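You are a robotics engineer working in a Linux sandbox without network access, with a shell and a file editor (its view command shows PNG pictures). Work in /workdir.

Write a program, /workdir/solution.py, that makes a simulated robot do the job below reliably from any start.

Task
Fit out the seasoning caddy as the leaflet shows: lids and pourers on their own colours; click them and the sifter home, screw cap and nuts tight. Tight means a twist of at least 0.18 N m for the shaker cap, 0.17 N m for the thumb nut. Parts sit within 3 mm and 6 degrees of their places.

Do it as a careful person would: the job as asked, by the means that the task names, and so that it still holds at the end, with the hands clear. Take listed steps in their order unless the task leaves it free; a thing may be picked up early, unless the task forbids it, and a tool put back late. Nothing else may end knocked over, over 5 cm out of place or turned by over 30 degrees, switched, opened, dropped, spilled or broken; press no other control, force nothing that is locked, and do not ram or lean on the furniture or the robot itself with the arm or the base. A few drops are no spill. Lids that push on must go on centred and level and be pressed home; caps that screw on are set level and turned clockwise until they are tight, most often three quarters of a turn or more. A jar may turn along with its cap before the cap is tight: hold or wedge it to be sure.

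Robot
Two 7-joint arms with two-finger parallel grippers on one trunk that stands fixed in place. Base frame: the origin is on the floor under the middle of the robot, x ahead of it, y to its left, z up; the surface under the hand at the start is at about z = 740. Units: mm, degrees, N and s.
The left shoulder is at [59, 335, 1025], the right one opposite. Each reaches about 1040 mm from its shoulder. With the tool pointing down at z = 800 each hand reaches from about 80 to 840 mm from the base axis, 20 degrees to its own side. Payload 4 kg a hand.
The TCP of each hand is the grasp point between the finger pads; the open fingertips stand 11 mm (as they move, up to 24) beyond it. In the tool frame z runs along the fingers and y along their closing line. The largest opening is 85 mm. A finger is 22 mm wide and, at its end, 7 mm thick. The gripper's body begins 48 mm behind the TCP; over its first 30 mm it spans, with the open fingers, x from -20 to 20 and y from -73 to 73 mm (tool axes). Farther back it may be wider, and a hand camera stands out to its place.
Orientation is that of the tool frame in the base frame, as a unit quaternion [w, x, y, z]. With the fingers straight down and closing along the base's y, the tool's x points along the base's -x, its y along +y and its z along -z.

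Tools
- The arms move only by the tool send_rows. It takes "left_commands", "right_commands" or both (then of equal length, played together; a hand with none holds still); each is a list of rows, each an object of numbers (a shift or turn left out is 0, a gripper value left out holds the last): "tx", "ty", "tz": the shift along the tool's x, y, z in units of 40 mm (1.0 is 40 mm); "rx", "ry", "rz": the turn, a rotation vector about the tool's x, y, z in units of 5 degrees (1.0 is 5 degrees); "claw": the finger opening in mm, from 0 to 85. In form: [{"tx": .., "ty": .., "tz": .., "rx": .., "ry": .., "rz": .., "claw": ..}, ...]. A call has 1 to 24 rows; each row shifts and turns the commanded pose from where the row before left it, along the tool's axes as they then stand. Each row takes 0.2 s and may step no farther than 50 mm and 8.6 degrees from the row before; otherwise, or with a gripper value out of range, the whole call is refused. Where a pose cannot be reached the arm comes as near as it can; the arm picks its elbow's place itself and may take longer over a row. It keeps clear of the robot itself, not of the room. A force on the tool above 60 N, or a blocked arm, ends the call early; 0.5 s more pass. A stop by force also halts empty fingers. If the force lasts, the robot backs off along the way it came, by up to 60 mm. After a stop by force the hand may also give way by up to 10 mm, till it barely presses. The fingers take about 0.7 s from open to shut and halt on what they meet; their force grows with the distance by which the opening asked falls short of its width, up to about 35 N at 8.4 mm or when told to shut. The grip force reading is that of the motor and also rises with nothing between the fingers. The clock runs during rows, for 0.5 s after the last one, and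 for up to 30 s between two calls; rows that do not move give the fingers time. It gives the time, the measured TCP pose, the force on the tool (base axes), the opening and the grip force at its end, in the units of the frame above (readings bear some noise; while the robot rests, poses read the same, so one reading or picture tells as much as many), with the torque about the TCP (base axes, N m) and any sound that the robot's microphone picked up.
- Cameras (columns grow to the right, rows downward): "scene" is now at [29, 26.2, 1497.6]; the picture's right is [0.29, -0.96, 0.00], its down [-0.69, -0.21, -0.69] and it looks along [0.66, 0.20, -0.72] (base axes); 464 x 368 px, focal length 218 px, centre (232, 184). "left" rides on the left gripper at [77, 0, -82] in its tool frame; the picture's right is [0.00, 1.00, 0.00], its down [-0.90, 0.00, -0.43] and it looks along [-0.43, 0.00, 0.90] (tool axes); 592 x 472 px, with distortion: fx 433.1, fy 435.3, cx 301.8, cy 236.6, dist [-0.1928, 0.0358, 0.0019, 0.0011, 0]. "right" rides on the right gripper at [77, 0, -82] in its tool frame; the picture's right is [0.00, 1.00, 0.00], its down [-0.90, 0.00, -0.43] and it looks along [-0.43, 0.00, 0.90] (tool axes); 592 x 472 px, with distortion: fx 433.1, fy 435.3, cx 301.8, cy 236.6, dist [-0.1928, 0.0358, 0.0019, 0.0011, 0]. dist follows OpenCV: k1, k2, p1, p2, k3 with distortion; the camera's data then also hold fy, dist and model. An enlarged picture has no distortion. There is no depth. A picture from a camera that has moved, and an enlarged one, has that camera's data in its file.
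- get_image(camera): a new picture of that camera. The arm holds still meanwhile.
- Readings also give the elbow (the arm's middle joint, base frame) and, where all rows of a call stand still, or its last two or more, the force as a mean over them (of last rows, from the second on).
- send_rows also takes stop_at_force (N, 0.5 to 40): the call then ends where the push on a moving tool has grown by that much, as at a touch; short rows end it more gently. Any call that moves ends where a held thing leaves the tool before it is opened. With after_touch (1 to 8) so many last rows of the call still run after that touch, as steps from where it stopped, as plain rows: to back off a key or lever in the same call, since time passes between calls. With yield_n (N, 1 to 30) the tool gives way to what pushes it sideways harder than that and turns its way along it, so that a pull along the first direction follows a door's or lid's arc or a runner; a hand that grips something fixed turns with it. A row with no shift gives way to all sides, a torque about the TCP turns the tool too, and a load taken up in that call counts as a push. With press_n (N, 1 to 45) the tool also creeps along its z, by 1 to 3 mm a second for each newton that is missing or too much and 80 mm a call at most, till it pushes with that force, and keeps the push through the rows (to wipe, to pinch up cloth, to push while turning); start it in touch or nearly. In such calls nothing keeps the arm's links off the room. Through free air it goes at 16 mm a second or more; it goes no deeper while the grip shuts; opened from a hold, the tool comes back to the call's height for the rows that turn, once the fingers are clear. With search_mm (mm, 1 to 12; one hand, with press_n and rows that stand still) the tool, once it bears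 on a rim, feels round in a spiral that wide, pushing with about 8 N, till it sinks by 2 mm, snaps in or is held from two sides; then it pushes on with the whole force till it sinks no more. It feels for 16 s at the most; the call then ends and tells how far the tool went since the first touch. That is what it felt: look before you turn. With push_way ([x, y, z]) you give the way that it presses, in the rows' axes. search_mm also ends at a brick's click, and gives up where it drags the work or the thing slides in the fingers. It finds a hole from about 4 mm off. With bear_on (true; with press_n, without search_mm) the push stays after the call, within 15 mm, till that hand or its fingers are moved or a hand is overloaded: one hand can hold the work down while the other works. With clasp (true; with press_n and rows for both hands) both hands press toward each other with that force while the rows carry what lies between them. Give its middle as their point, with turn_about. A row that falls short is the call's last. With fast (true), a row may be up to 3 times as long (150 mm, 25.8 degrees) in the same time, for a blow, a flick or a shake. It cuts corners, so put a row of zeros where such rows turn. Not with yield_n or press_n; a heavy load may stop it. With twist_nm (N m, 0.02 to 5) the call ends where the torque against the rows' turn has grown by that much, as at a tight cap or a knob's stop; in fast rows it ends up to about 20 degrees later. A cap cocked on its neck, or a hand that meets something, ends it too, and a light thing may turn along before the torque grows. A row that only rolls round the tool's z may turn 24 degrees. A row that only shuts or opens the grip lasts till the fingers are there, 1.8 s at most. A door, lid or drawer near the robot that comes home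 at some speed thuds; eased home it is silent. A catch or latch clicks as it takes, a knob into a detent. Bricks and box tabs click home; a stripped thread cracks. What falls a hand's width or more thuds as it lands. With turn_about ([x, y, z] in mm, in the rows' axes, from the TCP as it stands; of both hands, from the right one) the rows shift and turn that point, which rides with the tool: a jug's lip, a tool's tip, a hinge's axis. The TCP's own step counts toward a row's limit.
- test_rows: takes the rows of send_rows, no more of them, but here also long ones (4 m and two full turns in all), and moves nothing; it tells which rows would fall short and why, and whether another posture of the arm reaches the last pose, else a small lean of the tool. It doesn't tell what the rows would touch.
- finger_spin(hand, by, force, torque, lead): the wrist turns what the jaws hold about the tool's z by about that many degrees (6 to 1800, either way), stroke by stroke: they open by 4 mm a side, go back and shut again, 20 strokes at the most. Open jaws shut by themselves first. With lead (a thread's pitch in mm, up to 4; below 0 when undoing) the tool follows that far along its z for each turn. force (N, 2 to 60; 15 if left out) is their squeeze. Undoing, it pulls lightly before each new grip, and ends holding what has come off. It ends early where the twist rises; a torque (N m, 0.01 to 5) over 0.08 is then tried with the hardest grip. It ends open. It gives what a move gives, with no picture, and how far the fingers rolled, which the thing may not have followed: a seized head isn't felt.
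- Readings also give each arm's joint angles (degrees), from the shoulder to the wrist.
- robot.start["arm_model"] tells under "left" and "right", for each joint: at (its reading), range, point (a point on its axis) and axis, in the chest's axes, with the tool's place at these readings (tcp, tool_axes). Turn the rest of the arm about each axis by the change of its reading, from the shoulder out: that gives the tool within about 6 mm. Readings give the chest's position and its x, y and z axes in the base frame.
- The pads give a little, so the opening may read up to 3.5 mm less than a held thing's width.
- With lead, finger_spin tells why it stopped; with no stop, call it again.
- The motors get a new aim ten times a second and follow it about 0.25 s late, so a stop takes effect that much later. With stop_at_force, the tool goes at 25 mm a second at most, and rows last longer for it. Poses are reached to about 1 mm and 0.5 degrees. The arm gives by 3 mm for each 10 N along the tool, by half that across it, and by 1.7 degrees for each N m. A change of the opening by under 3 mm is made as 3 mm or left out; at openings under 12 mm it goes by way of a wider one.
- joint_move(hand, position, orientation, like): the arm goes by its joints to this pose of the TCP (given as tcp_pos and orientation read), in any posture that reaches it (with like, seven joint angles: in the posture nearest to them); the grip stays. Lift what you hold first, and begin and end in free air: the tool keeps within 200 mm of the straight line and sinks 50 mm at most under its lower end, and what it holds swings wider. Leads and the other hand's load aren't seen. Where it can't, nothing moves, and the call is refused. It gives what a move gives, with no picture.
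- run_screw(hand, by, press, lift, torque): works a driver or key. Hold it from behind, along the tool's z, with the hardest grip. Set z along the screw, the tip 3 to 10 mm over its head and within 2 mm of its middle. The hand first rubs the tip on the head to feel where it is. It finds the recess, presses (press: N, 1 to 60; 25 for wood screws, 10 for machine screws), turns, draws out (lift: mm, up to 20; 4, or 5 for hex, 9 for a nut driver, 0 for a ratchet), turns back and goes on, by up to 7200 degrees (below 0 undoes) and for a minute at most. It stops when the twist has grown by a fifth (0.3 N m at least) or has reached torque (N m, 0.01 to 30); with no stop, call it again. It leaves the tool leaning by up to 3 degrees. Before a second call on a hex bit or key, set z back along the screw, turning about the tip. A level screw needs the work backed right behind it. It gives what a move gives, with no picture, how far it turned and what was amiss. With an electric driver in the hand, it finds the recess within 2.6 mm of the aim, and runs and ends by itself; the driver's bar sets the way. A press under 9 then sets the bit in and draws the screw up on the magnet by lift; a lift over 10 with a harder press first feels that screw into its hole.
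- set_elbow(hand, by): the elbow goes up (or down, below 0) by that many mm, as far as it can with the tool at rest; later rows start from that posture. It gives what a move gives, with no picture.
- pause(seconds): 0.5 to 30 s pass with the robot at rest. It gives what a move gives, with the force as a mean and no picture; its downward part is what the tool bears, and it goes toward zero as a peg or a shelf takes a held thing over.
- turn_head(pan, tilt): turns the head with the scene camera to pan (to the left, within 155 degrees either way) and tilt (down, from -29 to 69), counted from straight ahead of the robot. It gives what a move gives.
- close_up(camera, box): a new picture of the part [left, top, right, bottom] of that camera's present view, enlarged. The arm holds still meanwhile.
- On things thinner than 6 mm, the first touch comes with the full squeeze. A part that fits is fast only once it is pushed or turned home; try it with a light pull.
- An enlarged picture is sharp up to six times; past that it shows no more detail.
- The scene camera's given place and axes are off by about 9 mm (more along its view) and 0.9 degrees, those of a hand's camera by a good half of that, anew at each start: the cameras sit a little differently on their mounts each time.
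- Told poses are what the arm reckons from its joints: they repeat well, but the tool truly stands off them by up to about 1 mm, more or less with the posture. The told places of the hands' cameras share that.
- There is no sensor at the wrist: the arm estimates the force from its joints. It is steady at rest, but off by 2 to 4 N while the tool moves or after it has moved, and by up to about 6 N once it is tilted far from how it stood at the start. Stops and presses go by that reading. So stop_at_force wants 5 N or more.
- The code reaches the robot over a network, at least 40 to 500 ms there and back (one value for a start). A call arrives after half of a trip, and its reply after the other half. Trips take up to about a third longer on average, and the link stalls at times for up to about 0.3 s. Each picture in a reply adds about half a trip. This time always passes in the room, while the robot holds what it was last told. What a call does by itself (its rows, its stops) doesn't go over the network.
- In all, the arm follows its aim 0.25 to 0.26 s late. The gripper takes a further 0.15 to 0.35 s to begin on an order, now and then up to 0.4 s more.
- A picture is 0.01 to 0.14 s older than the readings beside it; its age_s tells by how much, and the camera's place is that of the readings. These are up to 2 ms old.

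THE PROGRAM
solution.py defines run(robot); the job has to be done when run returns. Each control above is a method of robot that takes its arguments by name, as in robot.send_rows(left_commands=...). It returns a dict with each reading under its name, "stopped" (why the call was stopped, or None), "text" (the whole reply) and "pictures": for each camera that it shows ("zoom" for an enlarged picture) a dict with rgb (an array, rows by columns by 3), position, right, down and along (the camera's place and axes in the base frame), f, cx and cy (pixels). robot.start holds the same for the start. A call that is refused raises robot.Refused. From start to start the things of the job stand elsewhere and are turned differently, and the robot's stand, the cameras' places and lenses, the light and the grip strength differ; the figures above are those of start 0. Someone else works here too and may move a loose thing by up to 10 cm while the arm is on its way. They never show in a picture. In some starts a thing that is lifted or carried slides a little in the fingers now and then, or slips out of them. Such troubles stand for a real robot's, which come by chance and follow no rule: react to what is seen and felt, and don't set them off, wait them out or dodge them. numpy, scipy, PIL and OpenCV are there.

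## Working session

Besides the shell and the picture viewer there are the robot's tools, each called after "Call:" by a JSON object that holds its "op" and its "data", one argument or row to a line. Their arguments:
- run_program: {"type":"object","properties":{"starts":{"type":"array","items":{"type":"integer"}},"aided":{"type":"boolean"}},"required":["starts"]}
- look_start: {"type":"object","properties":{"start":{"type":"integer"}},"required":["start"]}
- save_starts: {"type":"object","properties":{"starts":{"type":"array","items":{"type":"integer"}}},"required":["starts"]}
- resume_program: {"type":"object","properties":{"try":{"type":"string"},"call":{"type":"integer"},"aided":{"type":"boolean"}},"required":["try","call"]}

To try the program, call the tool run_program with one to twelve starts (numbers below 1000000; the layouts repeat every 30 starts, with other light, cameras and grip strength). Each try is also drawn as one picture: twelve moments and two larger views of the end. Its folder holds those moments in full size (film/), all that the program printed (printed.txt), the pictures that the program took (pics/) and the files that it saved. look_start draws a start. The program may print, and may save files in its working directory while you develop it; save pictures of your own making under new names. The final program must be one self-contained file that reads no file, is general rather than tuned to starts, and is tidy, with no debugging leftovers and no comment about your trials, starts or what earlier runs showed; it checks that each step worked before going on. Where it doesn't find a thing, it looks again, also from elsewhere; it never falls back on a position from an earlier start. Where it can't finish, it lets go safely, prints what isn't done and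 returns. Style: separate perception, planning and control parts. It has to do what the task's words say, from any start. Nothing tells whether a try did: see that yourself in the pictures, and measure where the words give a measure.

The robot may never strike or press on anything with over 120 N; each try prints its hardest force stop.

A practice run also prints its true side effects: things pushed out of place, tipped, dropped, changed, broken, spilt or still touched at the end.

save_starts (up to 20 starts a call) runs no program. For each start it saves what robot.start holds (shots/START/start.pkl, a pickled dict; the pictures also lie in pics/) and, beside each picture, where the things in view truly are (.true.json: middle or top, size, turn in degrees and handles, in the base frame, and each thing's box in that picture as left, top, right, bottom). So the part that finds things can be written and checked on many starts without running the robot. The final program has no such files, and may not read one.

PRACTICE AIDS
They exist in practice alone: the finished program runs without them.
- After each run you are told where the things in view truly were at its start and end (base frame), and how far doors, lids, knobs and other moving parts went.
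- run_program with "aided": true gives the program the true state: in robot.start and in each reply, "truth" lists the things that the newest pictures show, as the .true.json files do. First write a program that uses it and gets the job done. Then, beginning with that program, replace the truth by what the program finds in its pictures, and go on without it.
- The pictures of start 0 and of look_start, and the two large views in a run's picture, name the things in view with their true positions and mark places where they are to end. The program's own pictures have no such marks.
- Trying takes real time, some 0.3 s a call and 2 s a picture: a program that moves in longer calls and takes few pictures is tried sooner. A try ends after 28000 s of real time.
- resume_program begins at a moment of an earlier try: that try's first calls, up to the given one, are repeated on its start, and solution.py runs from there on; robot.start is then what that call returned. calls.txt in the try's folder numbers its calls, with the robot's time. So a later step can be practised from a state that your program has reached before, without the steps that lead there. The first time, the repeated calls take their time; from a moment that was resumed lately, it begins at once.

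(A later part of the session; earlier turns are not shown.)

```bash
cd /workdir; wc -l src/*.py dev/*; cat dev/lg.sh; cat src/f_job.py
```

```text
   114 src/a_geom.py
   217 src/b_models.py
   323 src/c_percept.py
   170 src/d_plan.py
   120 src/e_ctrl.py
   524 src/f_job.py
    69 dev/base.py
    15 dev/build.py
     7 dev/col.py
    14 dev/e1.py
    24 dev/e2.py
    50 dev/e3.py
    28 dev/e4.py
    22 dev/e5.py
    73 dev/hooks.py
     3 dev/lg.sh
    28 dev/lib.py
    39 dev/m1.py
    55 dev/m2.py
    48 dev/m3.py
    40 dev/m4.py
    15 dev/sheet.py
    11 dev/show.py
     8 dev/sub.py
    17 dev/t1.py
    22 dev/t2.py
     7 dev/t3.py
    21 dev/t4.py
   101 dev/vis.py
    28 dev/x1.py
    41 dev/x2.py
    14 dev/x3.py
    19 dev/x4.py
  2287 total
#!/bin/bash
# lg.sh RUN [grep -v pattern]
grep -v "${2:-zzzz}" /workdir/runs/$1/log.txt | sed 's/^\[\([0-9]*\) p\([0-9]*\) [0-9]*s\]/\1 p\2/; s/  */ /g' | cut -c1-${W:-150}
# ====================================================================== the job

LOOKOUTS = {'left': [(680, 200), (560, 500), (720, 500)], 'right': [(780, -130), (560, -130)]}
MORE_LOOKOUTS = {'left': [(500, 200), (620, 720), (820, 650)], 'right': [(560, -380), (780, -380), (520, 40)]}
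PARKED = {'left': (430, 540, 1010), 'right': (430, -400, 1010)}


class Job:
    def __init__(self, robot):
        self.link = Link(robot)
        self.hands = {side: Hand(self.link, side) for side in ('left', 'right')}
        self.left, self.right = self.hands.values()
        self.tray, self.rack = Thing('tray', TRAY, 'walnut'), Thing('rack', RACK, None)
        self.handle = Thing('handle', HANDLE, 'walnut')
        self.long = Thing('long divider', LONG_DIVIDER, 'bamboo')
        self.shorts = [Thing('short divider', SHORT_DIVIDER, 'bamboo') for _ in range(2)]
        self.back_row = [Thing('black cruet', CRUET, 'black'), Thing('green cruet', CRUET, 'green'),
                         Thing('shaker', SHAKER, 'red')]
        self.stoppers = [Thing('black pourer', POURER, 'black'), Thing('green pourer', POURER, 'green'),
                         Thing('sifter', SIFTER, 'dotted')]
        self.cap = Thing('cap', CAP, 'red')
        self.pots, self.lids = ([Thing(f'{colour} {name}', model, colour) for colour in ('blue', 'pink', 'yellow')]
                                for name, model in (('pot', POT), ('lid', LID)))
        self.nuts = [Thing('thumb nut', NUT, 'brass') for _ in range(2)]
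        self.things = [self.tray, self.handle, self.long, *self.shorts, *self.back_row, *self.stoppers, self.cap,
                       *self.pots, *self.lids, *self.nuts]

    def steps(self):
        """The leaflet's steps in their order, each as its name and what does it."""
        columns = (-CELL_X, 0, CELL_X)
        steps = [(self.long, self.fit_divider, standing(Z * FLOOR))]
        steps += [(short, self.fit_divider, standing((x, 0, FLOOR), 90)) for short, x in zip(self.shorts, (-36, 36))]
        steps += [(jar, self.stand_jar, frame((x, CELL_Y, FLOOR))) for jar, x in zip(self.back_row, columns)]
        steps += [(stopper, self.click_on, jar) for stopper, jar in zip(self.stoppers, self.back_row)]
        steps += [(self.cap, self.screw_cap, self.back_row[2])]
        steps += [(pot, self.stand_jar, frame((x, -CELL_Y, FLOOR))) for pot, x in zip(self.pots, columns)]
        steps += [(lid, self.click_on, pot) for lid, pot in zip(self.lids, self.pots)]
        steps += [(self.handle, self.fit_handle, frame(Z * WALL))]
        steps += [(nut, self.screw_nut, side) for nut, side in zip(self.nuts, (-1, 1))]
        return steps

    # ---------------------------------------------------------------- getting about

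    def known(self, *but):
        held = [hand.load for hand in self.hands.values()]
        return [t for t in [*self.things, self.rack] if t.pose is not None and t not in but and t not in held]

    def travel(self, hand, goal, opening=None):
        """Takes a hand, and what it holds, over the things to a pose; the other hand makes room first."""
        other = self.right if hand is self.left else self.left
        if np.linalg.norm(other.pose[:3, 3] - PARKED[other.side]) > 20 and other.load is None:
            self.park(other)
        self.fly(hand, goal, opening)

    def fly(self, hand, goal, opening=None):
        load = hand.load and (hand.load.model, hand.grip)
        width = max(hand.opening, opening or 0)
        for waypoint in route(hand.side, hand.aim, goal, min(width, 85), obstacle_points(self.known()), load):
            hand.go(waypoint, 30 if load else 45, claw=opening if waypoint[2, 3] >= hand.aim[2, 3] - 200 else None)

    def park(self, hand):
        spot = np.array(PARKED[hand.side], float)
        self.fly(hand, frame(spot, pointing(bearing(hand.side, spot) + 180, 10)))

    def look_down(self, hand, spot, height=440):
        self.travel(hand, camera_over(hand.side, spot, height), 85)
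        return hand.look()

    # ---------------------------------------------------------------- finding things

    def survey(self):
        """Finds the tray, sets both cameras right by it, and finds all the parts."""
        for spot in LOOKOUTS['left'] + MORE_LOOKOUTS['left']:
            self.left.go(camera_over('left', spot, 440))
            view = self.left.look()
            if identify([view], [self.tray], []):
                break
        else:
            raise Trouble('the tray was not found')
        if self.tray.pose[0, 1] < 0:
            self.tray.pose = self.tray.pose @ standing((0, 0, 0), 180)
        if not faces_front(view, self.tray.pose):
            self.tray.pose = self.tray.pose @ standing((0, 0, 0), 180)
        middle = self.tray.position + Z * WALL
        ahead = bearing('left', middle)
        self.set_camera(self.left, (5, 5, 0.5, 0, 0, 1),
                        [frame(middle + Z * 135, pointing(ahead + yaw)) for yaw in (300, 210, 120, 30)]
                        + [camera_toward(middle, 280, pointing(ahead + 70, -20)), camera_over('left', middle, 330)])
        views = [view] + [self.look_down(self.left, spot) for spot in LOOKOUTS['left'][1:]]
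        view.pose = view.tool @ CAMERA @ offset(self.left.mount)
        self.park(self.left)
        ahead = bearing('right', middle)
        self.set_camera(self.right, (0.7, 0.7, 0.5, 0, 0, 0.1),
                        [camera_toward(middle, 380, pointing(ahead - 35, -15)),
                         camera_toward(middle, 260, pointing(ahead - 150, 35)),
                         camera_toward(middle, 400, pointing(ahead - 180, 50)),
                         camera_toward(middle, 260, pointing(ahead - 205, 40))])
        views += [self.look_down(self.right, spot) for spot in LOOKOUTS['right']]
        identify(views, [t for t in self.things if t.pose is None], self.known())
        for thing in self.things:
            if thing.pose is None:
                self.search(thing)
        self.shorts.sort(key=lambda short: np.linalg.norm(short.position - self.long.position))
        self.rack.pose = shifted(self.shorts[0].pose, -Z * RACK_FLOOR)

    def set_camera(self, hand, tray_doubt, poses):
        views, shifts = [], []
        for pose in poses:
            hand.move(pose, 45)
            views.append(hand.look())
            shifts.append(views[-1].tool[:3, 3] - hand.pose[:3, 3])
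        hand.camera_shift = np.mean(shifts, axis=0)
        for view in views:
            view.tool = shifted(view.tool, -hand.camera_shift)
        pose = shifted(self.tray.pose, Z * (TABLE - self.tray.position[2]))
        for _ in range(3):
            hand.mount, found, support = calibrate(views, pose, tray_doubt, hand.mount)
            pose = found if hand is self.left else pose
        note('camera', hand.side, hand.mount, hand.camera_shift, found[:3, 3], heading(found[:3, 0]), support)
        if support < 0.5:
            raise Trouble(f'the {hand.side} camera could not be set by the tray')
        self.tray.pose = shifted(pose, Z * (TABLE - pose[2, 3]))

    def search(self, thing):
        """Looks for a thing that isn't where it was: there first, then from one lookout after another."""
        spots = [(side, spot) for table in (LOOKOUTS, MORE_LOOKOUTS) for side in table for spot in table[side]]
        if thing.pose is not None:
            last = thing.position[:2]
            spots.sort(key=lambda item: np.linalg.norm(item[1] - last))
            spots.insert(0, (min(SHOULDER, key=lambda side: np.linalg.norm(SHOULDER[side][:2] - last)), last))
        for side, spot in spots:
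            if identify([self.look_down(self.hands[side], spot)], [thing], self.known(thing)):
                return
        raise Trouble(f'the {thing.name} was not found')

    def refresh(self, thing, view, doubt=3.0, hand=None):
        """Measures anew where a standing thing is. Returns whether the view shows it there."""
        others = self.known(thing)
        if hand and hand.load:
            hand.load.pose = view.tool @ hand.grip
            others.append(hand.load)
        spin = 0 if isinstance(thing.model, Lathe) else doubt / 3
        pose, support = fit_pose(thing.model, thing.pose, [view], (doubt, doubt, 0, 0, 0, spin), others)
        note('refresh', thing.name, pose[:3, 3] - thing.position, heading((inverse(thing.pose) @ pose)[:3, 0]), support)
        if support < 0.35:
            return False
        thing.move_to(pose)
        return True

    def check_tray(self):
        hand = self.left
        self.travel(hand, camera_over('left', self.tray.position, 420 if hand.load else 320), None if hand.load else 85)
        if not self.refresh(self.tray, hand.look(), 4.0, hand):
            self.search(self.tray)

    # ---------------------------------------------------------------- taking and bringing

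    def take(self, thing, goal, sides, leans):
        """Grips a thing in a way that suits its goal. Returns the hand and the goal turned as planned."""
        for hand in self.hands.values():
            if hand.load is thing:
                return hand, goal @ hand.plan.turn
        width = GRIPS[thing.model][0]
        for _ in range(5):
            plan = plan_transfer(thing, goal, obstacle_points(self.known(thing)), sides, leans)
            if plan is None:
                raise Trouble(f'there is no way to grip the {thing.name}')
            hand, before = self.hands[plan.side], thing.pose
            note('plan', thing.name, plan.side, plan.pick[:3, 3], *yaw_and_tilt(plan.side, plan.pick))
            self.travel(hand, backed_off(plan.pick, 85), min(width + 16, 85))
            view = hand.look()
            if not identify([view], [thing], self.known(thing), before[:3, 3], 25) and not self.refresh(thing, view):
                self.search(thing)
                continue
            thing.pose = like(thing.pose, before)
            if np.linalg.norm(thing.position - before[:3, 3]) > 6:
                continue
            pick = thing.pose @ inverse(before) @ plan.pick
            hand.go(backed_off(pick, 45))
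            if hand.move(pick, 6, stop_at_force=10):
                hand.move(backed_off(pick, 85), 15)
                continue
            hand.claw(0)
            note('grip', hand.opening, hand.read('grip_force'))
            view = hand.look()
            if hand.holds(thing) and self.refresh(thing, view, 1.5):
                hand.load, hand.plan, hand.grip = thing, plan, inverse(view.tool) @ thing.pose
                plan.pick = pick
                hand.grip_as_seen = self.grip_in(view, hand)
                note('held', hand.grip[:3, 3], 'seen', hand.grip_as_seen[:3, 3] - hand.grip[:3, 3],
                     rotation_vector(hand.grip_as_seen[:3, :3] @ hand.grip[:3, :3].T))
                hand.go(shifted(hand.aim, Z * 30), 10)
                return hand, goal @ plan.turn
            hand.claw(width + 16)
            hand.move(backed_off(pick, 85), 15)
        raise Trouble(f'the {thing.name} could not be gripped')

    def grip_in(self, view, hand):
        """The held thing's pose in the tool frame, as a view shows it."""
        thing = hand.load
        about = view.tool @ frame(Z * (fingertip(hand.opening) - 10))
        pose, support = fit_pose(thing.model, view.tool @ hand.grip, [view], (2, 0.2, 2.5, 0.2, 3, 0), (), about)
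        note('in hand support', support)
        return inverse(view.tool) @ pose

    def check_grip(self, view, hand):
        """Finds out whether the held thing has slid, and takes that into account."""
        if not hand.holds(hand.load):
            raise Trouble(f'the {hand.load.name} has left the fingers')
        seen = self.grip_in(view, hand)
        slide = seen @ inverse(hand.grip_as_seen)
        shift, turn = (slide @ hand.grip - hand.grip)[:3, 3], rotation_vector(slide[:3, :3])
        note('slide', shift, turn)
        if np.linalg.norm(shift) > 0.8 or np.linalg.norm(turn) > 0.8:
            hand.grip, hand.grip_as_seen = slide @ hand.grip, seen

    def bring(self, hand, goal, target, entry):
        """Carries the held thing to `entry` mm over its goal, which rides with the target. Returns the goal."""
        local = inverse(target.pose) @ goal
        outlook = backed_off(goal @ inverse(hand.grip), 60 + entry / 2)
        self.travel(hand, shifted(outlook, Z * entry / 2))
        view = hand.look()
        self.check_grip(view, hand)
        if not self.refresh(target, view, 2.0, hand):
            raise Trouble(f'the {target.name} is not where it was')
        goal = target.pose @ local
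        over = shifted(goal, Z * entry)
        hand.go(shifted(over @ inverse(hand.grip), Z * max(0, hand.aim[2, 3] - (over @ inverse(hand.grip))[2, 3])), 15)
        hand.go(over @ inverse(hand.grip), 10)
        for _ in range(3):
            view = hand.look()
            self.check_grip(view, hand)
            miss = inverse(over) @ view.tool @ hand.grip
            note('miss', miss[:3, 3], rotation_vector(miss[:3, :3]))
            if np.linalg.norm(miss[:2, 3]) < 0.9 and np.linalg.norm(rotation_vector(miss[:3, :3])) < 0.8:
                break
            hand.go(shifted(over, Z * 4) @ inverse(hand.grip), 4)
            hand.go(over @ inverse(hand.grip), 2)
        return goal

    def lower(self, hand, goal, slack=3.0):
        """Lowers the held thing till it rests, no more than `slack` over its goal. Returns its pose."""
        seat = goal @ inverse(hand.grip)
        if not hand.move(shifted(seat, Z * 5), 5, touching=True, stop_at_force=10):
            hand.move(hand.pressing(seat, 1.5), 1.5, touching=True, stop_at_force=10)
        height = (hand.pose @ hand.grip)[2, 3] - goal[2, 3]
        note('down', (inverse(goal) @ hand.pose @ hand.grip)[:3, 3], hand.read('force'))
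        if height > slack:
            raise Trouble(f'the {hand.load.name} did not go down')
        return shifted(goal, Z * height)

    def release(self, hand, pose):
        """Opens the fingers and draws the hand back to where it sees the thing."""
        thing = hand.load
        hand.claw(GRIPS[thing.model][0] + 10)
        thing.pose, hand.load = pose, None
        hand.move(backed_off(hand.aim, 30), 8)
        hand.move(backed_off(hand.aim, 50), 25)

    def misfit(self, thing, view, goal):
        """How a thing stands against its goal: the shift and the tilt in the goal's frame."""
        spin = 0 if isinstance(thing.model, Lathe) else 1
        pose, support = fit_pose(thing.model, goal, [view], (2, 2, 3, 3, 3, spin), self.known(thing), goal)
        error = inverse(goal) @ pose
        note('misfit', thing.name, error[:3, 3], rotation_vector(error[:3, :3]), support)
        return error

    # ---------------------------------------------------------------- the steps

    def fit_divider(self, divider, place):
        """One end goes in first and feels for its wall, so that the other is sure to clear its own."""
        hand, goal = self.take(divider, self.tray.pose @ place, ['left'], (0, 10, 20))
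        local = inverse(self.tray.pose) @ goal
        goal = self.bring(hand, goal, self.tray, 50)
        half = divider.model.cloud[:, 0].max()
        slant = rotation(Y * np.degrees(4 / half))

        def lower(along, height, axes=np.eye(3), step=1.5):
            stopped = hand.move(goal @ frame((along, 0, height), axes) @ inverse(hand.grip), step, 1.0,
                                touching=True, stop_at_force=10)
            note('lower', along, height, (inverse(goal) @ hand.pose @ hand.grip)[:3, 3], hand.read('force'), hand.read('moment'))
            return stopped

        lower(-2, 46, slant, 4) or lower(-2, 27, slant) or lower(1.7, 27, slant, 1) or lower(1.7, 23) or lower(1.2, -0.5, step=2)
        self.release(hand, goal)
        self.tray.mount(divider, goal)
        self.check_tray()

    def stand_jar(self, jar, place):
        hand, goal = self.take(jar, self.tray.pose @ place, ['right', 'left'], range(0, 55, 5))
        goal = self.bring(hand, goal, self.tray, 52)
        self.lower(hand, goal)
        self.release(hand, goal)
        view = hand.look()
        self.refresh(self.tray, view)
        self.refresh(jar, view)
        note('placed', (inverse(self.tray.pose @ place) @ jar.pose)[:3, 3])
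        self.tray.mount(jar, jar.pose)

    def set_on(self, closure, jar, height, entry):
        """Lays a closure loosely on its jar, where it rests at about that height."""
        hand, goal = self.take(closure, frame(jar.position + Z * height), ['left', 'right'], range(0, 45, 5))
        rest = self.lower(hand, self.bring(hand, goal, jar, entry))
        self.release(hand, rest)
        jar.mount(closure, rest)

    def click_on(self, closure, jar):
        depth, top, opening = {POURER: (8, 20.3, 13), SIFTER: (7, 11.3, 13), LID: (6.7, 25.5, 0)}[closure.model]
        if not closure.is_fitted:
            self.link.sounds.clear()
            self.set_on(closure, jar, jar.model.height - depth + 1.5, depth + 4)
        hand, seat = self.left, jar.model.height - depth
        touch = plan_upright(jar.position + Z * (seat + top + 1.5 + fingertip(opening)), opening, obstacle_points(self.known(closure, jar)))
        self.travel(hand, backed_off(touch, 50), 60)
        before = closure.position
        self.refresh(closure, hand.look(), 1.5)
        touch = shifted(touch, closure.position - before)
        hand.claw(opening)
        hand.go(backed_off(touch, 5), 10)
        for depth in range(4, 30, 4):
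            hand.move(hand.pressing(touch, depth), 2, touching=True)
            note('press', depth, hand.pose[:3, 3] - touch[:3, 3], hand.read('force'))
            if hand.read('force')[2] > (14 if self.has_clicked() else 34):
                break
        hand.move(touch, 3, touching=True)
        hand.go(backed_off(touch, 25), 10)
        hand.claw(60)
        closure.pose = frame(jar.position + Z * seat)
        if not self.has_clicked():
            raise Trouble(f'the {closure.name} did not click home')

    def has_clicked(self):
        return [sound for sound in self.link.sounds if sound in ('snap', 'pop')][-1:] == ['snap']

    def screw_cap(self, cap, shaker):
        if not cap.is_fitted:
            self.set_on(cap, shaker, 74.5, 15)
            self.run_down(cap)
        self.tighten(cap, shaker)

    def run_down(self, cap):
        """Spins the cap down its thread; a light push keeps the jar from turning along."""
        hand, yaw = self.left, bearing('left', cap.position) + 300
        for _ in range(3):
            grip = frame(cap.position + Z * (10 + fingertip(51.4)), pointing(yaw))
            self.travel(hand, backed_off(grip, 30), 64)
            hand.go(grip, 8)
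            hand.claw(0)
            start = hand.pose[2, 3]
            hand.move(hand.pressing(grip, 9), 3, touching=True)
            end = shifted(turned(grip, -Z * 250, grip[:3, 3]), -Z * 250 / 360 * 3)
            hand.move(hand.pressing(end, 9), 3, 20, touching=True)
            note('spun', hand.pose[:3, 3] - grip[:3, 3], hand.read('force'))
            hand.move(end, 3, touching=True)
            hand.claw(64)
            cap.pose = shifted(cap.pose, Z * (hand.pose[2, 3] - start))
            hand.go(backed_off(end, 30), 10)

    def tighten(self, cap, shaker):
        """The right hand holds the jar and feels the twist while the left one turns the cap."""
        left, right = self.left, self.right
        self.refresh(cap, self.look_down(left, cap.position, 260), 2.0)
        shaker.pose = frame((*cap.position[:2], shaker.position[2]))
        hold = plan_hold(shaker, obstacle_points(self.known(shaker, cap)))
        if hold is None:
            raise Trouble('there is no way to hold the shaker')
        grip = frame(shaker.position + Z * (81 + fingertip(51.4)), pointing(heading(hold[:3, 2]) + 220))
        note('hold', yaw_and_tilt('right', hold))
        self.fly(left, backed_off(grip, 170), 64)
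        self.fly(right, backed_off(hold, 70), 66)
        right.go(backed_off(hold, 30), 10)
        right.go(hold, 5, stop_at_force=10)
        right.claw(0)
        left.go(backed_off(grip, 30), 20)
        twist = 0.0
        for stroke in range(8):
            left.go(grip, 5, stop_at_force=10)
            free = right.twist_about(shaker.position)
            left.claw(0)
            for angle in range(5, 81, 5):
                left.move(shifted(turned(grip, -Z * angle, grip[:3, 3]), -Z * angle / 120), touching=True)
                twist = free - right.twist_about(shaker.position)
                note('twist', angle, twist)
                if twist > 0.38:
                    break
            left.claw(64)
            note('released', free - right.twist_about(shaker.position))
            if twist > 0.38:
                break
        left.go(backed_off(left.aim, 170), 20)
        right.claw(66)
        right.go(backed_off(hold, 70), 10)
        cap.pose = frame(shaker.position + Z * 68.5)
        if twist < 0.3:
            raise Trouble('the cap did not get tight')

    def fit_handle(self, handle, place):
        """The hand that holds the handle can't see its feet, so the other one sights them onto the studs."""
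        self.check_tray()
        hand, goal = self.take(handle, self.tray.pose @ place, ['left'], (0, 10, 20, 30))
        goal = self.bring(hand, goal, self.tray, 22)
        for _ in range(4):
            self.sight_handle(hand)
            miss = apply(inverse(goal) @ handle.pose, np.array([X, -X]) * STUD_X) - np.array([X, -X]) * STUD_X
            note('holes', miss[0], miss[1])
            hand.go(shifted(goal, Z * 22) @ inverse(hand.grip), 4, turn_step=1)
            if np.abs(miss[:, :2]).max() < 2.5:
                try:
                    self.lower(hand, goal)
                    break
                except Trouble:
                    hand.go(shifted(hand.pose, Z * 18), 4)
        else:
            raise Trouble('the handle did not go onto its studs')
        self.release(hand, goal)
        self.tray.mount(handle, goal)

    def sight_handle(self, holder):
        """Measures the held handle against the tray, which each of the views shows with it."""
        self.handle.pose = holder.aim @ holder.grip
        views, across = [], heading(self.tray.pose[:3, 1])
        for end, way, lean, distance in ((1, 97, 55, 260), (1, 42, 60, 260), (-1, 32, 70, 330)):
            stud = apply(self.tray.pose, np.array([end * STUD_X, 0, 48]))
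            self.right.move(camera_toward(stud, distance, pointing(across + way + 180, lean)), 45)
            view = self.right.look()
            seen, _ = fit_pose(TRAY, self.tray.pose, [view], (2, 2, 2, 0.3, 0.3, 0.3), [*self.known(self.tray), self.handle])
            view.move_by(self.tray.pose @ inverse(seen))
            views.append(view)
        self.handle.pose, support = fit_pose(HANDLE, self.handle.pose, views, (2.5, 2.5, 2.5, 1.5, 1.5, 0.7),
                                             self.known(self.tray), self.handle.pose @ frame(Z * 50))
        note('handle support', support)
        holder.grip = inverse(holder.aim) @ self.handle.pose
        self.right.move(shifted(self.right.aim, Z * 40 - Y * 300), 45)
        self.park(self.right)

    def screw_nut(self, nut, end):
        hand = self.left
        if not nut.is_fitted:
            self.check_tray()
            hand, goal = self.take(nut, self.tray.pose @ frame((end * STUD_X, 0, 43)), ['left'], (0, 5, 10, 15))
            rest = self.lower(hand, self.bring(hand, goal, self.tray, 10))
            self.release(hand, rest)
            self.tray.mount(nut, rest)
        axes = pointing(heading(-end * self.tray.pose[:3, 0]), -10)
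        middle = frame(np.array([*nut.position[:2], TABLE + 46]) - axes[:, 2] * fingertip(24.4), axes)
        self.travel(hand, backed_off(middle, 80), 32)
        hand.go(middle, 6, stop_at_force=10)
        for _ in range(3):
            self.run_nut_down(nut, turned(middle, Z * 40, nut.position))
            if self.nut_twist(nut, turned(middle, Z * 15, nut.position)) > 0.25:
                hand.go(backed_off(hand.aim, 80), 10)
                return
        raise Trouble('a thumb nut did not get tight')

    def run_nut_down(self, nut, start):
        """Turns a nut with a light squeeze, which slips before the tray would turn, till it sinks no more."""
        hand, heights = self.left, []
        for _ in range(14):
            hand.go(start, 4)
            for _ in range(3):
                hand.ratchet(nut.position, 80, 22.0, 31.0)
            nut.pose, support = fit_pose(NUT, nut.pose, [hand.look()], (0.3, 0.3, 1.5, 0, 0, 0))
            heights.append(nut.position[2] - TABLE - WALL)
            note('nut', nut.position - self.tray.position, support, hand.read('force'))
            if len(heights) > 1 and heights[-2] - heights[-1] < 0.3 and heights[-1] < 5:
                return

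    def nut_twist(self, nut, start):
        """Winds a nut up more and more. The twist is what the hand's torque drops by as the fingers open."""
        hand, twist = self.left, 0.0
        for angle in range(6, 31, 3):
            hand.go(start, 4)
            hand.claw(0)
            hand.move(turned(start, -Z * angle, nut.position), touching=True)
            wound = hand.twist_about(nut.position)
            hand.claw(31)
            twist = wound - hand.twist_about(nut.position)
            note('nut twist', angle, twist)
            if twist > 0.25:
                break
        return twist

    # ---------------------------------------------------------------- setbacks

    def carry_out(self, thing, step, where):
        """Does a step, and tries it again after a setback."""
        for tries_left in (3, 2, 1, 0):
            try:
                return step(thing, where)
            except Trouble as trouble:
                note('TROUBLE', trouble)
                if not tries_left:
                    raise
                print(f'Setback: {trouble}. Trying again.')
                self.draw_back()
                self.check_tray()

    def draw_back(self):
        """Takes both hands up and out of the work; a thing that is still held stays in the fingers."""
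        for hand in self.hands.values():
            hand.resync()
            if hand.load and not hand.holds(hand.load):
                hand.load.pose = standing((*hand.aim[:2, 3], hand.load.base))
                hand.load = None
            if not hand.load and hand.read('grip_force') > 10:
                hand.claw(hand.opening + 10)
            if hand.aim[2, 3] < TABLE + 200:
                hand.move(shifted(hand.aim, Z * 60) if hand.load else backed_off(hand.aim, 70), 8)


def like(pose, model_pose):
    """Of a pose and its twin after half a turn, the one that is turned more like the model."""
    return pose if pose[:3, 0] @ model_pose[:3, 0] > 0 else pose @ standing((0, 0, 0), 180)


def run(robot):
    job = Job(robot)
    job.survey()
    for thing, step, where in job.steps():
        checkpoint(job, thing)
        job.carry_out(thing, step, where)
    checkpoint(job, None)
    job.look_down(job.left, job.tray.position, 330)
    job.park(job.left)
```

```bash
cd /workdir; cat src/a_geom.py src/b_models.py
```

```text
"""Fits out the seasoning caddy: dividers, jars, their closures, the handle and its nuts.

Sections: geometry, models of the parts, perception, planning, control, and the job itself.
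Lengths are in mm, angles in degrees; a pose is a 4 x 4 matrix.
"""
import itertools
import re

import cv2
import numpy as np
from scipy.spatial import ConvexHull
from scipy.spatial.transform import Rotation

TABLE = 740.0
X, Y, Z = np.eye(3)


# ====================================================================== geometry

def rotation(vector):
    return Rotation.from_rotvec(np.asarray(vector, float), degrees=True).as_matrix()


def rotation_vector(matrix):
    return Rotation.from_matrix(matrix).as_rotvec(degrees=True)


def frame(position=(0, 0, 0), axes=np.eye(3)):
    pose = np.eye(4)
    pose[:3, :3], pose[:3, 3] = axes, position
    return pose


def offset(six):
    """The pose made of a shift and a rotation vector."""
    return frame(six[:3], rotation(six[3:]))


def standing(position, yaw=0.0):
    return frame(position, rotation(Z * yaw))


def shifted(pose, by):
    return frame(pose[:3, 3] + by, pose[:3, :3])


def turned(pose, vector, pivot):
    """The pose after a turn about a point, both given in the base frame."""
    turn = rotation(vector)
    return frame(pivot + turn @ (pose[:3, 3] - pivot), turn @ pose[:3, :3])


def inverse(pose):
    return frame(-pose[:3, 3] @ pose[:3, :3], pose[:3, :3].T)


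def apply(pose, points):
    return points @ pose[:3, :3].T + pose[:3, 3]


def unit(v):
    return v / (np.linalg.norm(v, axis=-1, keepdims=True) + 1e-12)


def heading(v):
    return float(np.degrees(np.arctan2(v[1], v[0])))


def angle_between(a, b):
    return float(np.degrees(np.arccos(np.clip(unit(a) @ unit(b), -1, 1))))


def nearest_angle(angle, to, period=360):
    return to + (angle - to + period / 2) % period - period / 2


def circle(count, start=0.0):
    a = np.radians(start) + np.arange(count) * 2 * np.pi / count
    return np.stack([np.cos(a), np.sin(a), 0 * a], 1)


def line(a, b, spacing):
    a, b = np.array(a, float), np.array(b, float)
    count = max(2, round(np.linalg.norm(b - a) / spacing))
    return a + ((np.arange(count) + 0.5) / count)[:, None] * (b - a)


def box(xs, ys, zs):
    """An upright box as its lowest and its highest corner."""
    return np.sort(np.array([xs, ys, zs], float).T, axis=0)


def box_points(corners, spacing=4.0):
    """Points that cover the faces of a box."""
    grid = np.stack(np.meshgrid(*[np.linspace(a, b, int((b - a) / spacing) + 2) for a, b in corners.T]), -1)
    grid = grid.reshape(-1, 3)
    return grid[((grid == corners[0]) | (grid == corners[1])).any(1)]


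def cut_by_boxes(boxes, points, eye, margin):
    """Which sight lines, from the points to the eye, pass through one of the boxes."""
    ray = eye - points
    ray = np.where(np.abs(ray) < 1e-9, 1e-9, ray)[:, None]
    t0, t1 = (boxes[:, 0] - margin - points[:, None]) / ray, (boxes[:, 1] + margin - points[:, None]) / ray
    enter, leave = np.minimum(t0, t1).max(2), np.maximum(t0, t1).min(2)
    return ((leave > np.maximum(enter, 0)) & (enter < 1)).any(1)


def gap_to_boxes(boxes, points):
    """The least distance from the points to the boxes; below zero where one lies inside."""
    beyond = np.maximum(boxes[:, 0] - points[:, None], points[:, None] - boxes[:, 1])
    return float((np.linalg.norm(np.maximum(beyond, 0), axis=2) + np.minimum(beyond.max(2), 0)).min(initial=99))


# ====================================================================== models of the parts
# A model gives its visible edges (contour), tells which sight lines it cuts (hides), and holds
# points of its surface (cloud) and of the piece that has its colour (patch).

class Lathe:
    """A round part, given by its (radius, height) profile from the foot outward, up and back in."""

    def __init__(self, profile):
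        self.profile = np.array(profile, float)
        step = unit(np.diff(self.profile, axis=0))
        normal = np.stack([step[:, 1], -step[:, 0]], 1)
        self.outward = unit(np.vstack([normal[:1], normal[:-1] + normal[1:], normal[-1:]]))
        self.radius, self.height = self.profile.max(0)
        rings = np.vstack([self.profile, *(line(a, b, 5) for a, b in zip(self.profile, self.profile[1:]))])
        self.cloud = np.vstack([circle(int(r * 1.5) + 1) * r + Z * z for r, z in rings])
        self.patch = self.cloud

    def contour(self, eye):
        around = circle(int(np.clip(self.radius * 3, 24, 64)), heading(eye))
        points, tangents, probes = [], [], []
        for (r, z), (dr, dz) in zip(self.profile[1:-1], self.outward[1:-1]):
            points.append(around * r + Z * z)
            tangents.append(np.cross(Z, around))
            probes.append(points[-1] + 0.3 * (around * dr + Z * dz))
        for (r0, z0), (r1, z1) in zip(self.profile, self.profile[1:]):
            if z1 - z0 < 3:
                continue
            cosine = (r0 + (r1 - r0) / (z1 - z0) * (eye[2] - z0)) / (np.hypot(*eye[:2]) + 1e-9)
            for side in (1, -1) if abs(cosine) < 1 else ():
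                out = circle(1, heading(eye) + side * np.degrees(np.arccos(cosine)))[0]
                points.append(line(out * r0 + Z * z0, out * r1 + Z * z1, 3))
                tangents.append(np.tile(unit(points[-1][1] - points[-1][0]), (len(points[-1]), 1)))
                probes.append(points[-1] + 0.3 * out)
        seen = ~self.hides(np.vstack(probes), eye, 0)
        return np.vstack(points)[seen], np.vstack(tangents)[seen]

    def hides(self, points, eye, margin):
        profile = self.profile + self.outward * margin
        (r0, z0), (dr, dz) = profile[:-1].T, np.diff(profile, axis=0).T
        ray = eye - points
        rise = np.where(np.abs(ray[:, 2:]) < 1e-3, 1e-3, ray[:, 2:])
        t0, dt = (z0 - points[:, 2:]) / rise, dz / rise
        start = points[:, None, :2] + t0[..., None] * ray[:, None, :2]
        drift = dt[..., None] * ray[:, None, :2]
        a = (drift ** 2).sum(-1) - dr ** 2 + 1e-9
        b = (start * drift).sum(-1) - r0 * dr
        root = b * b - a * ((start ** 2).sum(-1) - r0 ** 2)
        cut = False
        for sign in (1, -1):
            u = (sign * np.sqrt(np.abs(root)) - b) / a
            t = t0 + u * dt
            cut = cut | ((root > 0) & (u >= 0) & (u <= 1) & (t > 0) & (t < 1))
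        return cut.any(1)


class Solid:
    """A part made of boxes and posed round pieces.

    An edge is (from, to, normal of one face, normal of the other, radius of its rounding).
    """

    def __init__(self, boxes, edges=(), rounds=(), patch=None, spacing=4.0):
        self.boxes, self.rounds = np.array(boxes), rounds
        rows = [np.hstack([p, unit(np.subtract(b, a)), n1, n2, bevel])
                for a, b, n1, n2, bevel in edges for p in line(a, b, spacing)]
        self.edges = np.array(rows).reshape(-1, 13)
        self.cloud = np.vstack([box_points(b) for b in boxes] + [apply(at, r.cloud) for r, at in rounds])
        self.patch = self.cloud if patch is None else patch

    def contour(self, eye):
        points, tangents, n1, n2, bevel = np.split(self.edges, [3, 6, 9, 12], axis=1)
        centre = points - bevel * (n1 + n2)
        a1, a2 = (((eye - centre) * n).sum(1, keepdims=True) for n in (n1, n2))
        points = centre + bevel * unit(np.where((a1 > 0) & (a2 > 0), n1 + n2, np.abs(a2) * n1 + np.abs(a1) * n2))
        facing = ((a1 > 0) | (a2 > 0))[:, 0]
        points, tangents = [points[facing]], [tangents[facing]]
        for piece, at in self.rounds:
            p, t = piece.contour(apply(inverse(at), eye))
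            points.append(apply(at, p))
            tangents.append(t @ at[:3, :3].T)
        points, tangents = np.vstack(points), np.vstack(tangents)
        seen = ~self.hides(points, eye, -0.5)
        return points[seen], tangents[seen]

    def hides(self, points, eye, margin):
        cut = cut_by_boxes(self.boxes, points, eye, margin)
        for piece, at in self.rounds if margin > 0 else ():
            back = inverse(at)
            cut |= piece.hides(apply(back, points), apply(back, eye), margin)
        return cut


SIDES = list(itertools.product((1, -1), repeat=2))
FLOOR, WALL = 6.0, 34.0                    # heights in the tray
CELL_X, CELL_Y, STUD_X = 72.0, 36.5, 150.0
DIVIDER_HEIGHT, RACK_FLOOR, GRIP_HEIGHT = 42.0, 6.0, 112.0


def tray_model():
    """x runs along the tray; the brass plate, which marks the front, lies toward -y."""
    boxes, edges = [box((-113, 113), (-78, 78), (0, FLOOR))], []
    for s in (1, -1):
        boxes += [box((-113, 113), (70 * s, 78 * s), (0, WALL)), box((105 * s, 113 * s), (-78, 78), (0, WALL)),
                  box((113 * s, 166 * s), (-16, 16), (21, WALL))]
        edges += [((166 * s, -14, WALL), (166 * s, 14, WALL), Z, X * s, 1.2),
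                  ((166 * s, -14, 21), (166 * s, 14, 21), -Z, X * s, 1.2)]
    for s, t in SIDES:
        edges += [((35 * t * (s < 0), 78 * s, WALL), (113 * t, 78 * s, WALL), Z, Y * s, 0.8),
                  ((45 * t, 70 * s, WALL), (105 * t, 70 * s, WALL), Z, -Y * s, 0.8),
                  ((113 * s, 16 * t, WALL), (113 * s, 78 * t, WALL), Z, X * s, 0.8),
                  ((105 * s, 10 * t, WALL), (105 * s, 70 * t, WALL), Z, -X * s, 0.8),
                  ((113 * s, 16 * t, WALL), (164 * s, 16 * t, WALL), Z, Y * t, 1.2),
                  ((113 * s, 16 * t, 21), (164 * s, 16 * t, 21), -Z, Y * t, 1.2),
                  ((113 * s, 78 * t, 2), (113 * s, 78 * t, 32), X * s, Y * t, 0.8),
                  ((35 * t, 78 * s, 0), (113 * t, 78 * s, 0), -Z, Y * s, 0.8),
                  ((113 * s, 16 * t, 0), (113 * s, 78 * t, 0), -Z, X * s, 0.8)]
    stud = Lathe([(0, WALL), (3, WALL), (3, 47), (2.2, 48), (0, 48)])
    return Solid(boxes, edges, [(stud, frame(X * STUD_X * s)) for s in (1, -1)],
                 patch=box_points(box((-113, 113), (-78, 78), (0, WALL))))


def divider_model(length, slots, slots_up):
    half, top = length / 2, DIVIDER_HEIGHT
    ends = [-half, *(x + 3.5 * s for x in slots for s in (-1, 1)), half]
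    boxes = [box((-half, half), (-3, 3), (0, top / 2) if slots_up else (top / 2, top))]
    edges = []
    for a, b in zip(ends[::2], ends[1::2]):
        boxes.append(box((a, b), (-3, 3), (0, top)))
        for s in (1, -1):
            edges += [((a + 2, 3 * s, top), (b - 2, 3 * s, top), Z, Y * s, 0.4),
                      ((a + 2, 3 * s, 0), (b - 2, 3 * s, 0), -Z, Y * s, 0.4)]
    for x, way in zip(ends, itertools.cycle((-1, 1))):
        low, high = (1, top - 1) if abs(x) == half else (top / 2, top - 3) if slots_up else (1, top / 2)
        edges += [((x, 3 * s, low), (x, 3 * s, high), X * way, Y * s, 0.4) for s in (1, -1)]
        if abs(x) == half:
            edges += [((x, -2, top), (x, 2, top), Z, X * way, 0.4)] * 4
    return Solid(boxes, edges, patch=box_points(box((-half, half), (-3, 3), (top - 1, top))), spacing=3.0)


def handle_model():
    grip = Lathe([(0, -45), (10, -45), (11, -44), (11, 44), (10, 45), (0, 45)])
    grip_at = frame(Z * GRIP_HEIGHT, rotation(Y * 90))
    hole = Lathe([(0, 2.9), (3.8, 3), (0, 3.1)])
    boxes, edges = [], []
    for s in (1, -1):
        boxes += [box((108.5 * s, 163 * s), (-14, 14), (0, 3)), box((102.5 * s, 120.5 * s), (-1.5, 1.5), (3, 108)),
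                  box((45 * s, 108 * s), (-1.5, 1.5), (103, 121))]
        edges += [((163 * s, -14, 3), (163 * s, 14, 3), Z, X * s, 0), ((163 * s, -14, 0), (163 * s, 14, 0), -Z, X * s, 0),
                  ((108.5 * s, -14, 3), (108.5 * s, 14, 3), Z, -X * s, 0)]
    for s, t in SIDES:
        y = 1.5 * t
        edges += [((108.5 * s, 14 * t, 3), (163 * s, 14 * t, 3), Z, Y * t, 0),
                  ((108.5 * s, 14 * t, 0), (163 * s, 14 * t, 0), -Z, Y * t, 0),
                  ((102.5 * s, y, 5), (102.5 * s, y, 90), -X * s, Y * t, 0),
                  ((120.5 * s, y, 5), (120.5 * s, y, 90), X * s, Y * t, 0),
                  ((50 * s, y, 121), (93 * s, y, 121), Z, Y * t, 0), ((50 * s, y, 103), (93 * s, y, 103), -Z, Y * t, 0)]
    rounds = [(grip, grip_at)] + [(hole, frame(X * STUD_X * s)) for s in (1, -1)]
    return Solid(boxes, edges, rounds, patch=apply(grip_at, grip.cloud))


def gripper_model(opening):
    """The hand as boxes in its tool frame: body, wrist and camera first, then the fingers."""
    tip, half = fingertip(opening), opening / 2
    boxes = [box((-20, 20), (-45, 45), (-85, -48)), box((-40, 40), (-40, 40), (-150, -85)),
             box((-47, 47), (-47, 47), (-330, -150)), box((40, 102), (-25, 25), (-110, -65))]
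    for s in (1, -1):
        boxes += [box((-11, 11), (half * s, (half + 9) * s), (tip - 14, tip)),
                  box((-11, 11), (half * s, (half + 15) * s), (tip - 38, tip - 14)),
                  box((-14, 14), (half * s, (half + 24) * s), (tip - 46, tip - 38)),
                  box((-20, 20), (max(half - 8, 0) * s, max(half + 32, 45) * s), (-80, tip - 46))]
    return np.array(boxes)


def fingertip(opening):
    """How far the fingertips stand beyond the TCP."""
    return float(np.sqrt(57.5 ** 2 - (opening / 2 - 5.7) ** 2) - 33)


TRAY, HANDLE = tray_model(), handle_model()
RACK = Solid([box((-55, 55), (-60, 60), (0, 24))])
LONG_DIVIDER, SHORT_DIVIDER = divider_model(209, (-36, 36), True), divider_model(139, (0,), False)
POT = Lathe([(0, 0), (26.6, 0), (28, 2), (28, 64), (26, 64), (25, 62.8), (25, 4), (0, 4)])
CRUET = Lathe([(0, 0), (25.5, 0), (27, 2), (27, 62), (23.4, 71.5), (12, 80), (12, 90), (9.3, 90), (8.2, 88.8),
               (8.2, 60), (0, 60)])
SHAKER = Lathe([(0, 0), (25.5, 0), (27, 2), (27, 65), (25.5, 67), (21.5, 67), (21.5, 80), (19.6, 80), (18.8, 78.8),
                (18.8, 4), (0, 4)])
POURER = Lathe([(0, 0), (6.4, 0), (8, 1.6), (8, 8), (12.7, 8), (12.7, 19), (11.5, 20.3), (5, 20.3), (3, 30), (0, 30)])
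LID = Lathe([(0, 0), (22.5, 0), (24.7, 3), (24.7, 6.7), (28, 6.7), (28, 9), (26, 11), (7, 11), (7, 15.3), (9, 15.3),
             (9, 24), (7.5, 25.5), (0, 25.5)])
SIFTER = Lathe([(0, 0), (16.3, 0), (18.6, 2.4), (18.6, 7), (21.5, 7), (21.5, 10.5), (20.5, 11.3), (0, 11.3)])
CAP = Lathe([(0, 0), (25.7, 0), (25.7, 20.4), (24.6, 21.6), (0, 21.6)])
NUT = Lathe([(0, 0), (12.2, 0), (12.2, 14.7), (11, 16), (0, 16)])


class Thing:
    """One part on the table: its model, its colour and its last known pose."""

    def __init__(self, name, model, colour):
        self.name, self.model, self.colour, self.pose = name, model, colour, None
        self.riders, self.is_fitted = [], False
        self.base = TABLE + (RACK_FLOOR if colour == 'bamboo' else 0)

    @property
    def position(self):
        return self.pose[:3, 3]

    def move_to(self, pose):
        for rider in self.riders:
            rider.move_to(pose @ inverse(self.pose) @ rider.pose)
        self.pose = pose

    def mount(self, thing, pose):
        """Notes that a thing has been fitted at that pose and from now on rides with this one."""
        thing.pose, thing.is_fitted = pose, True
        self.riders.append(thing)
```

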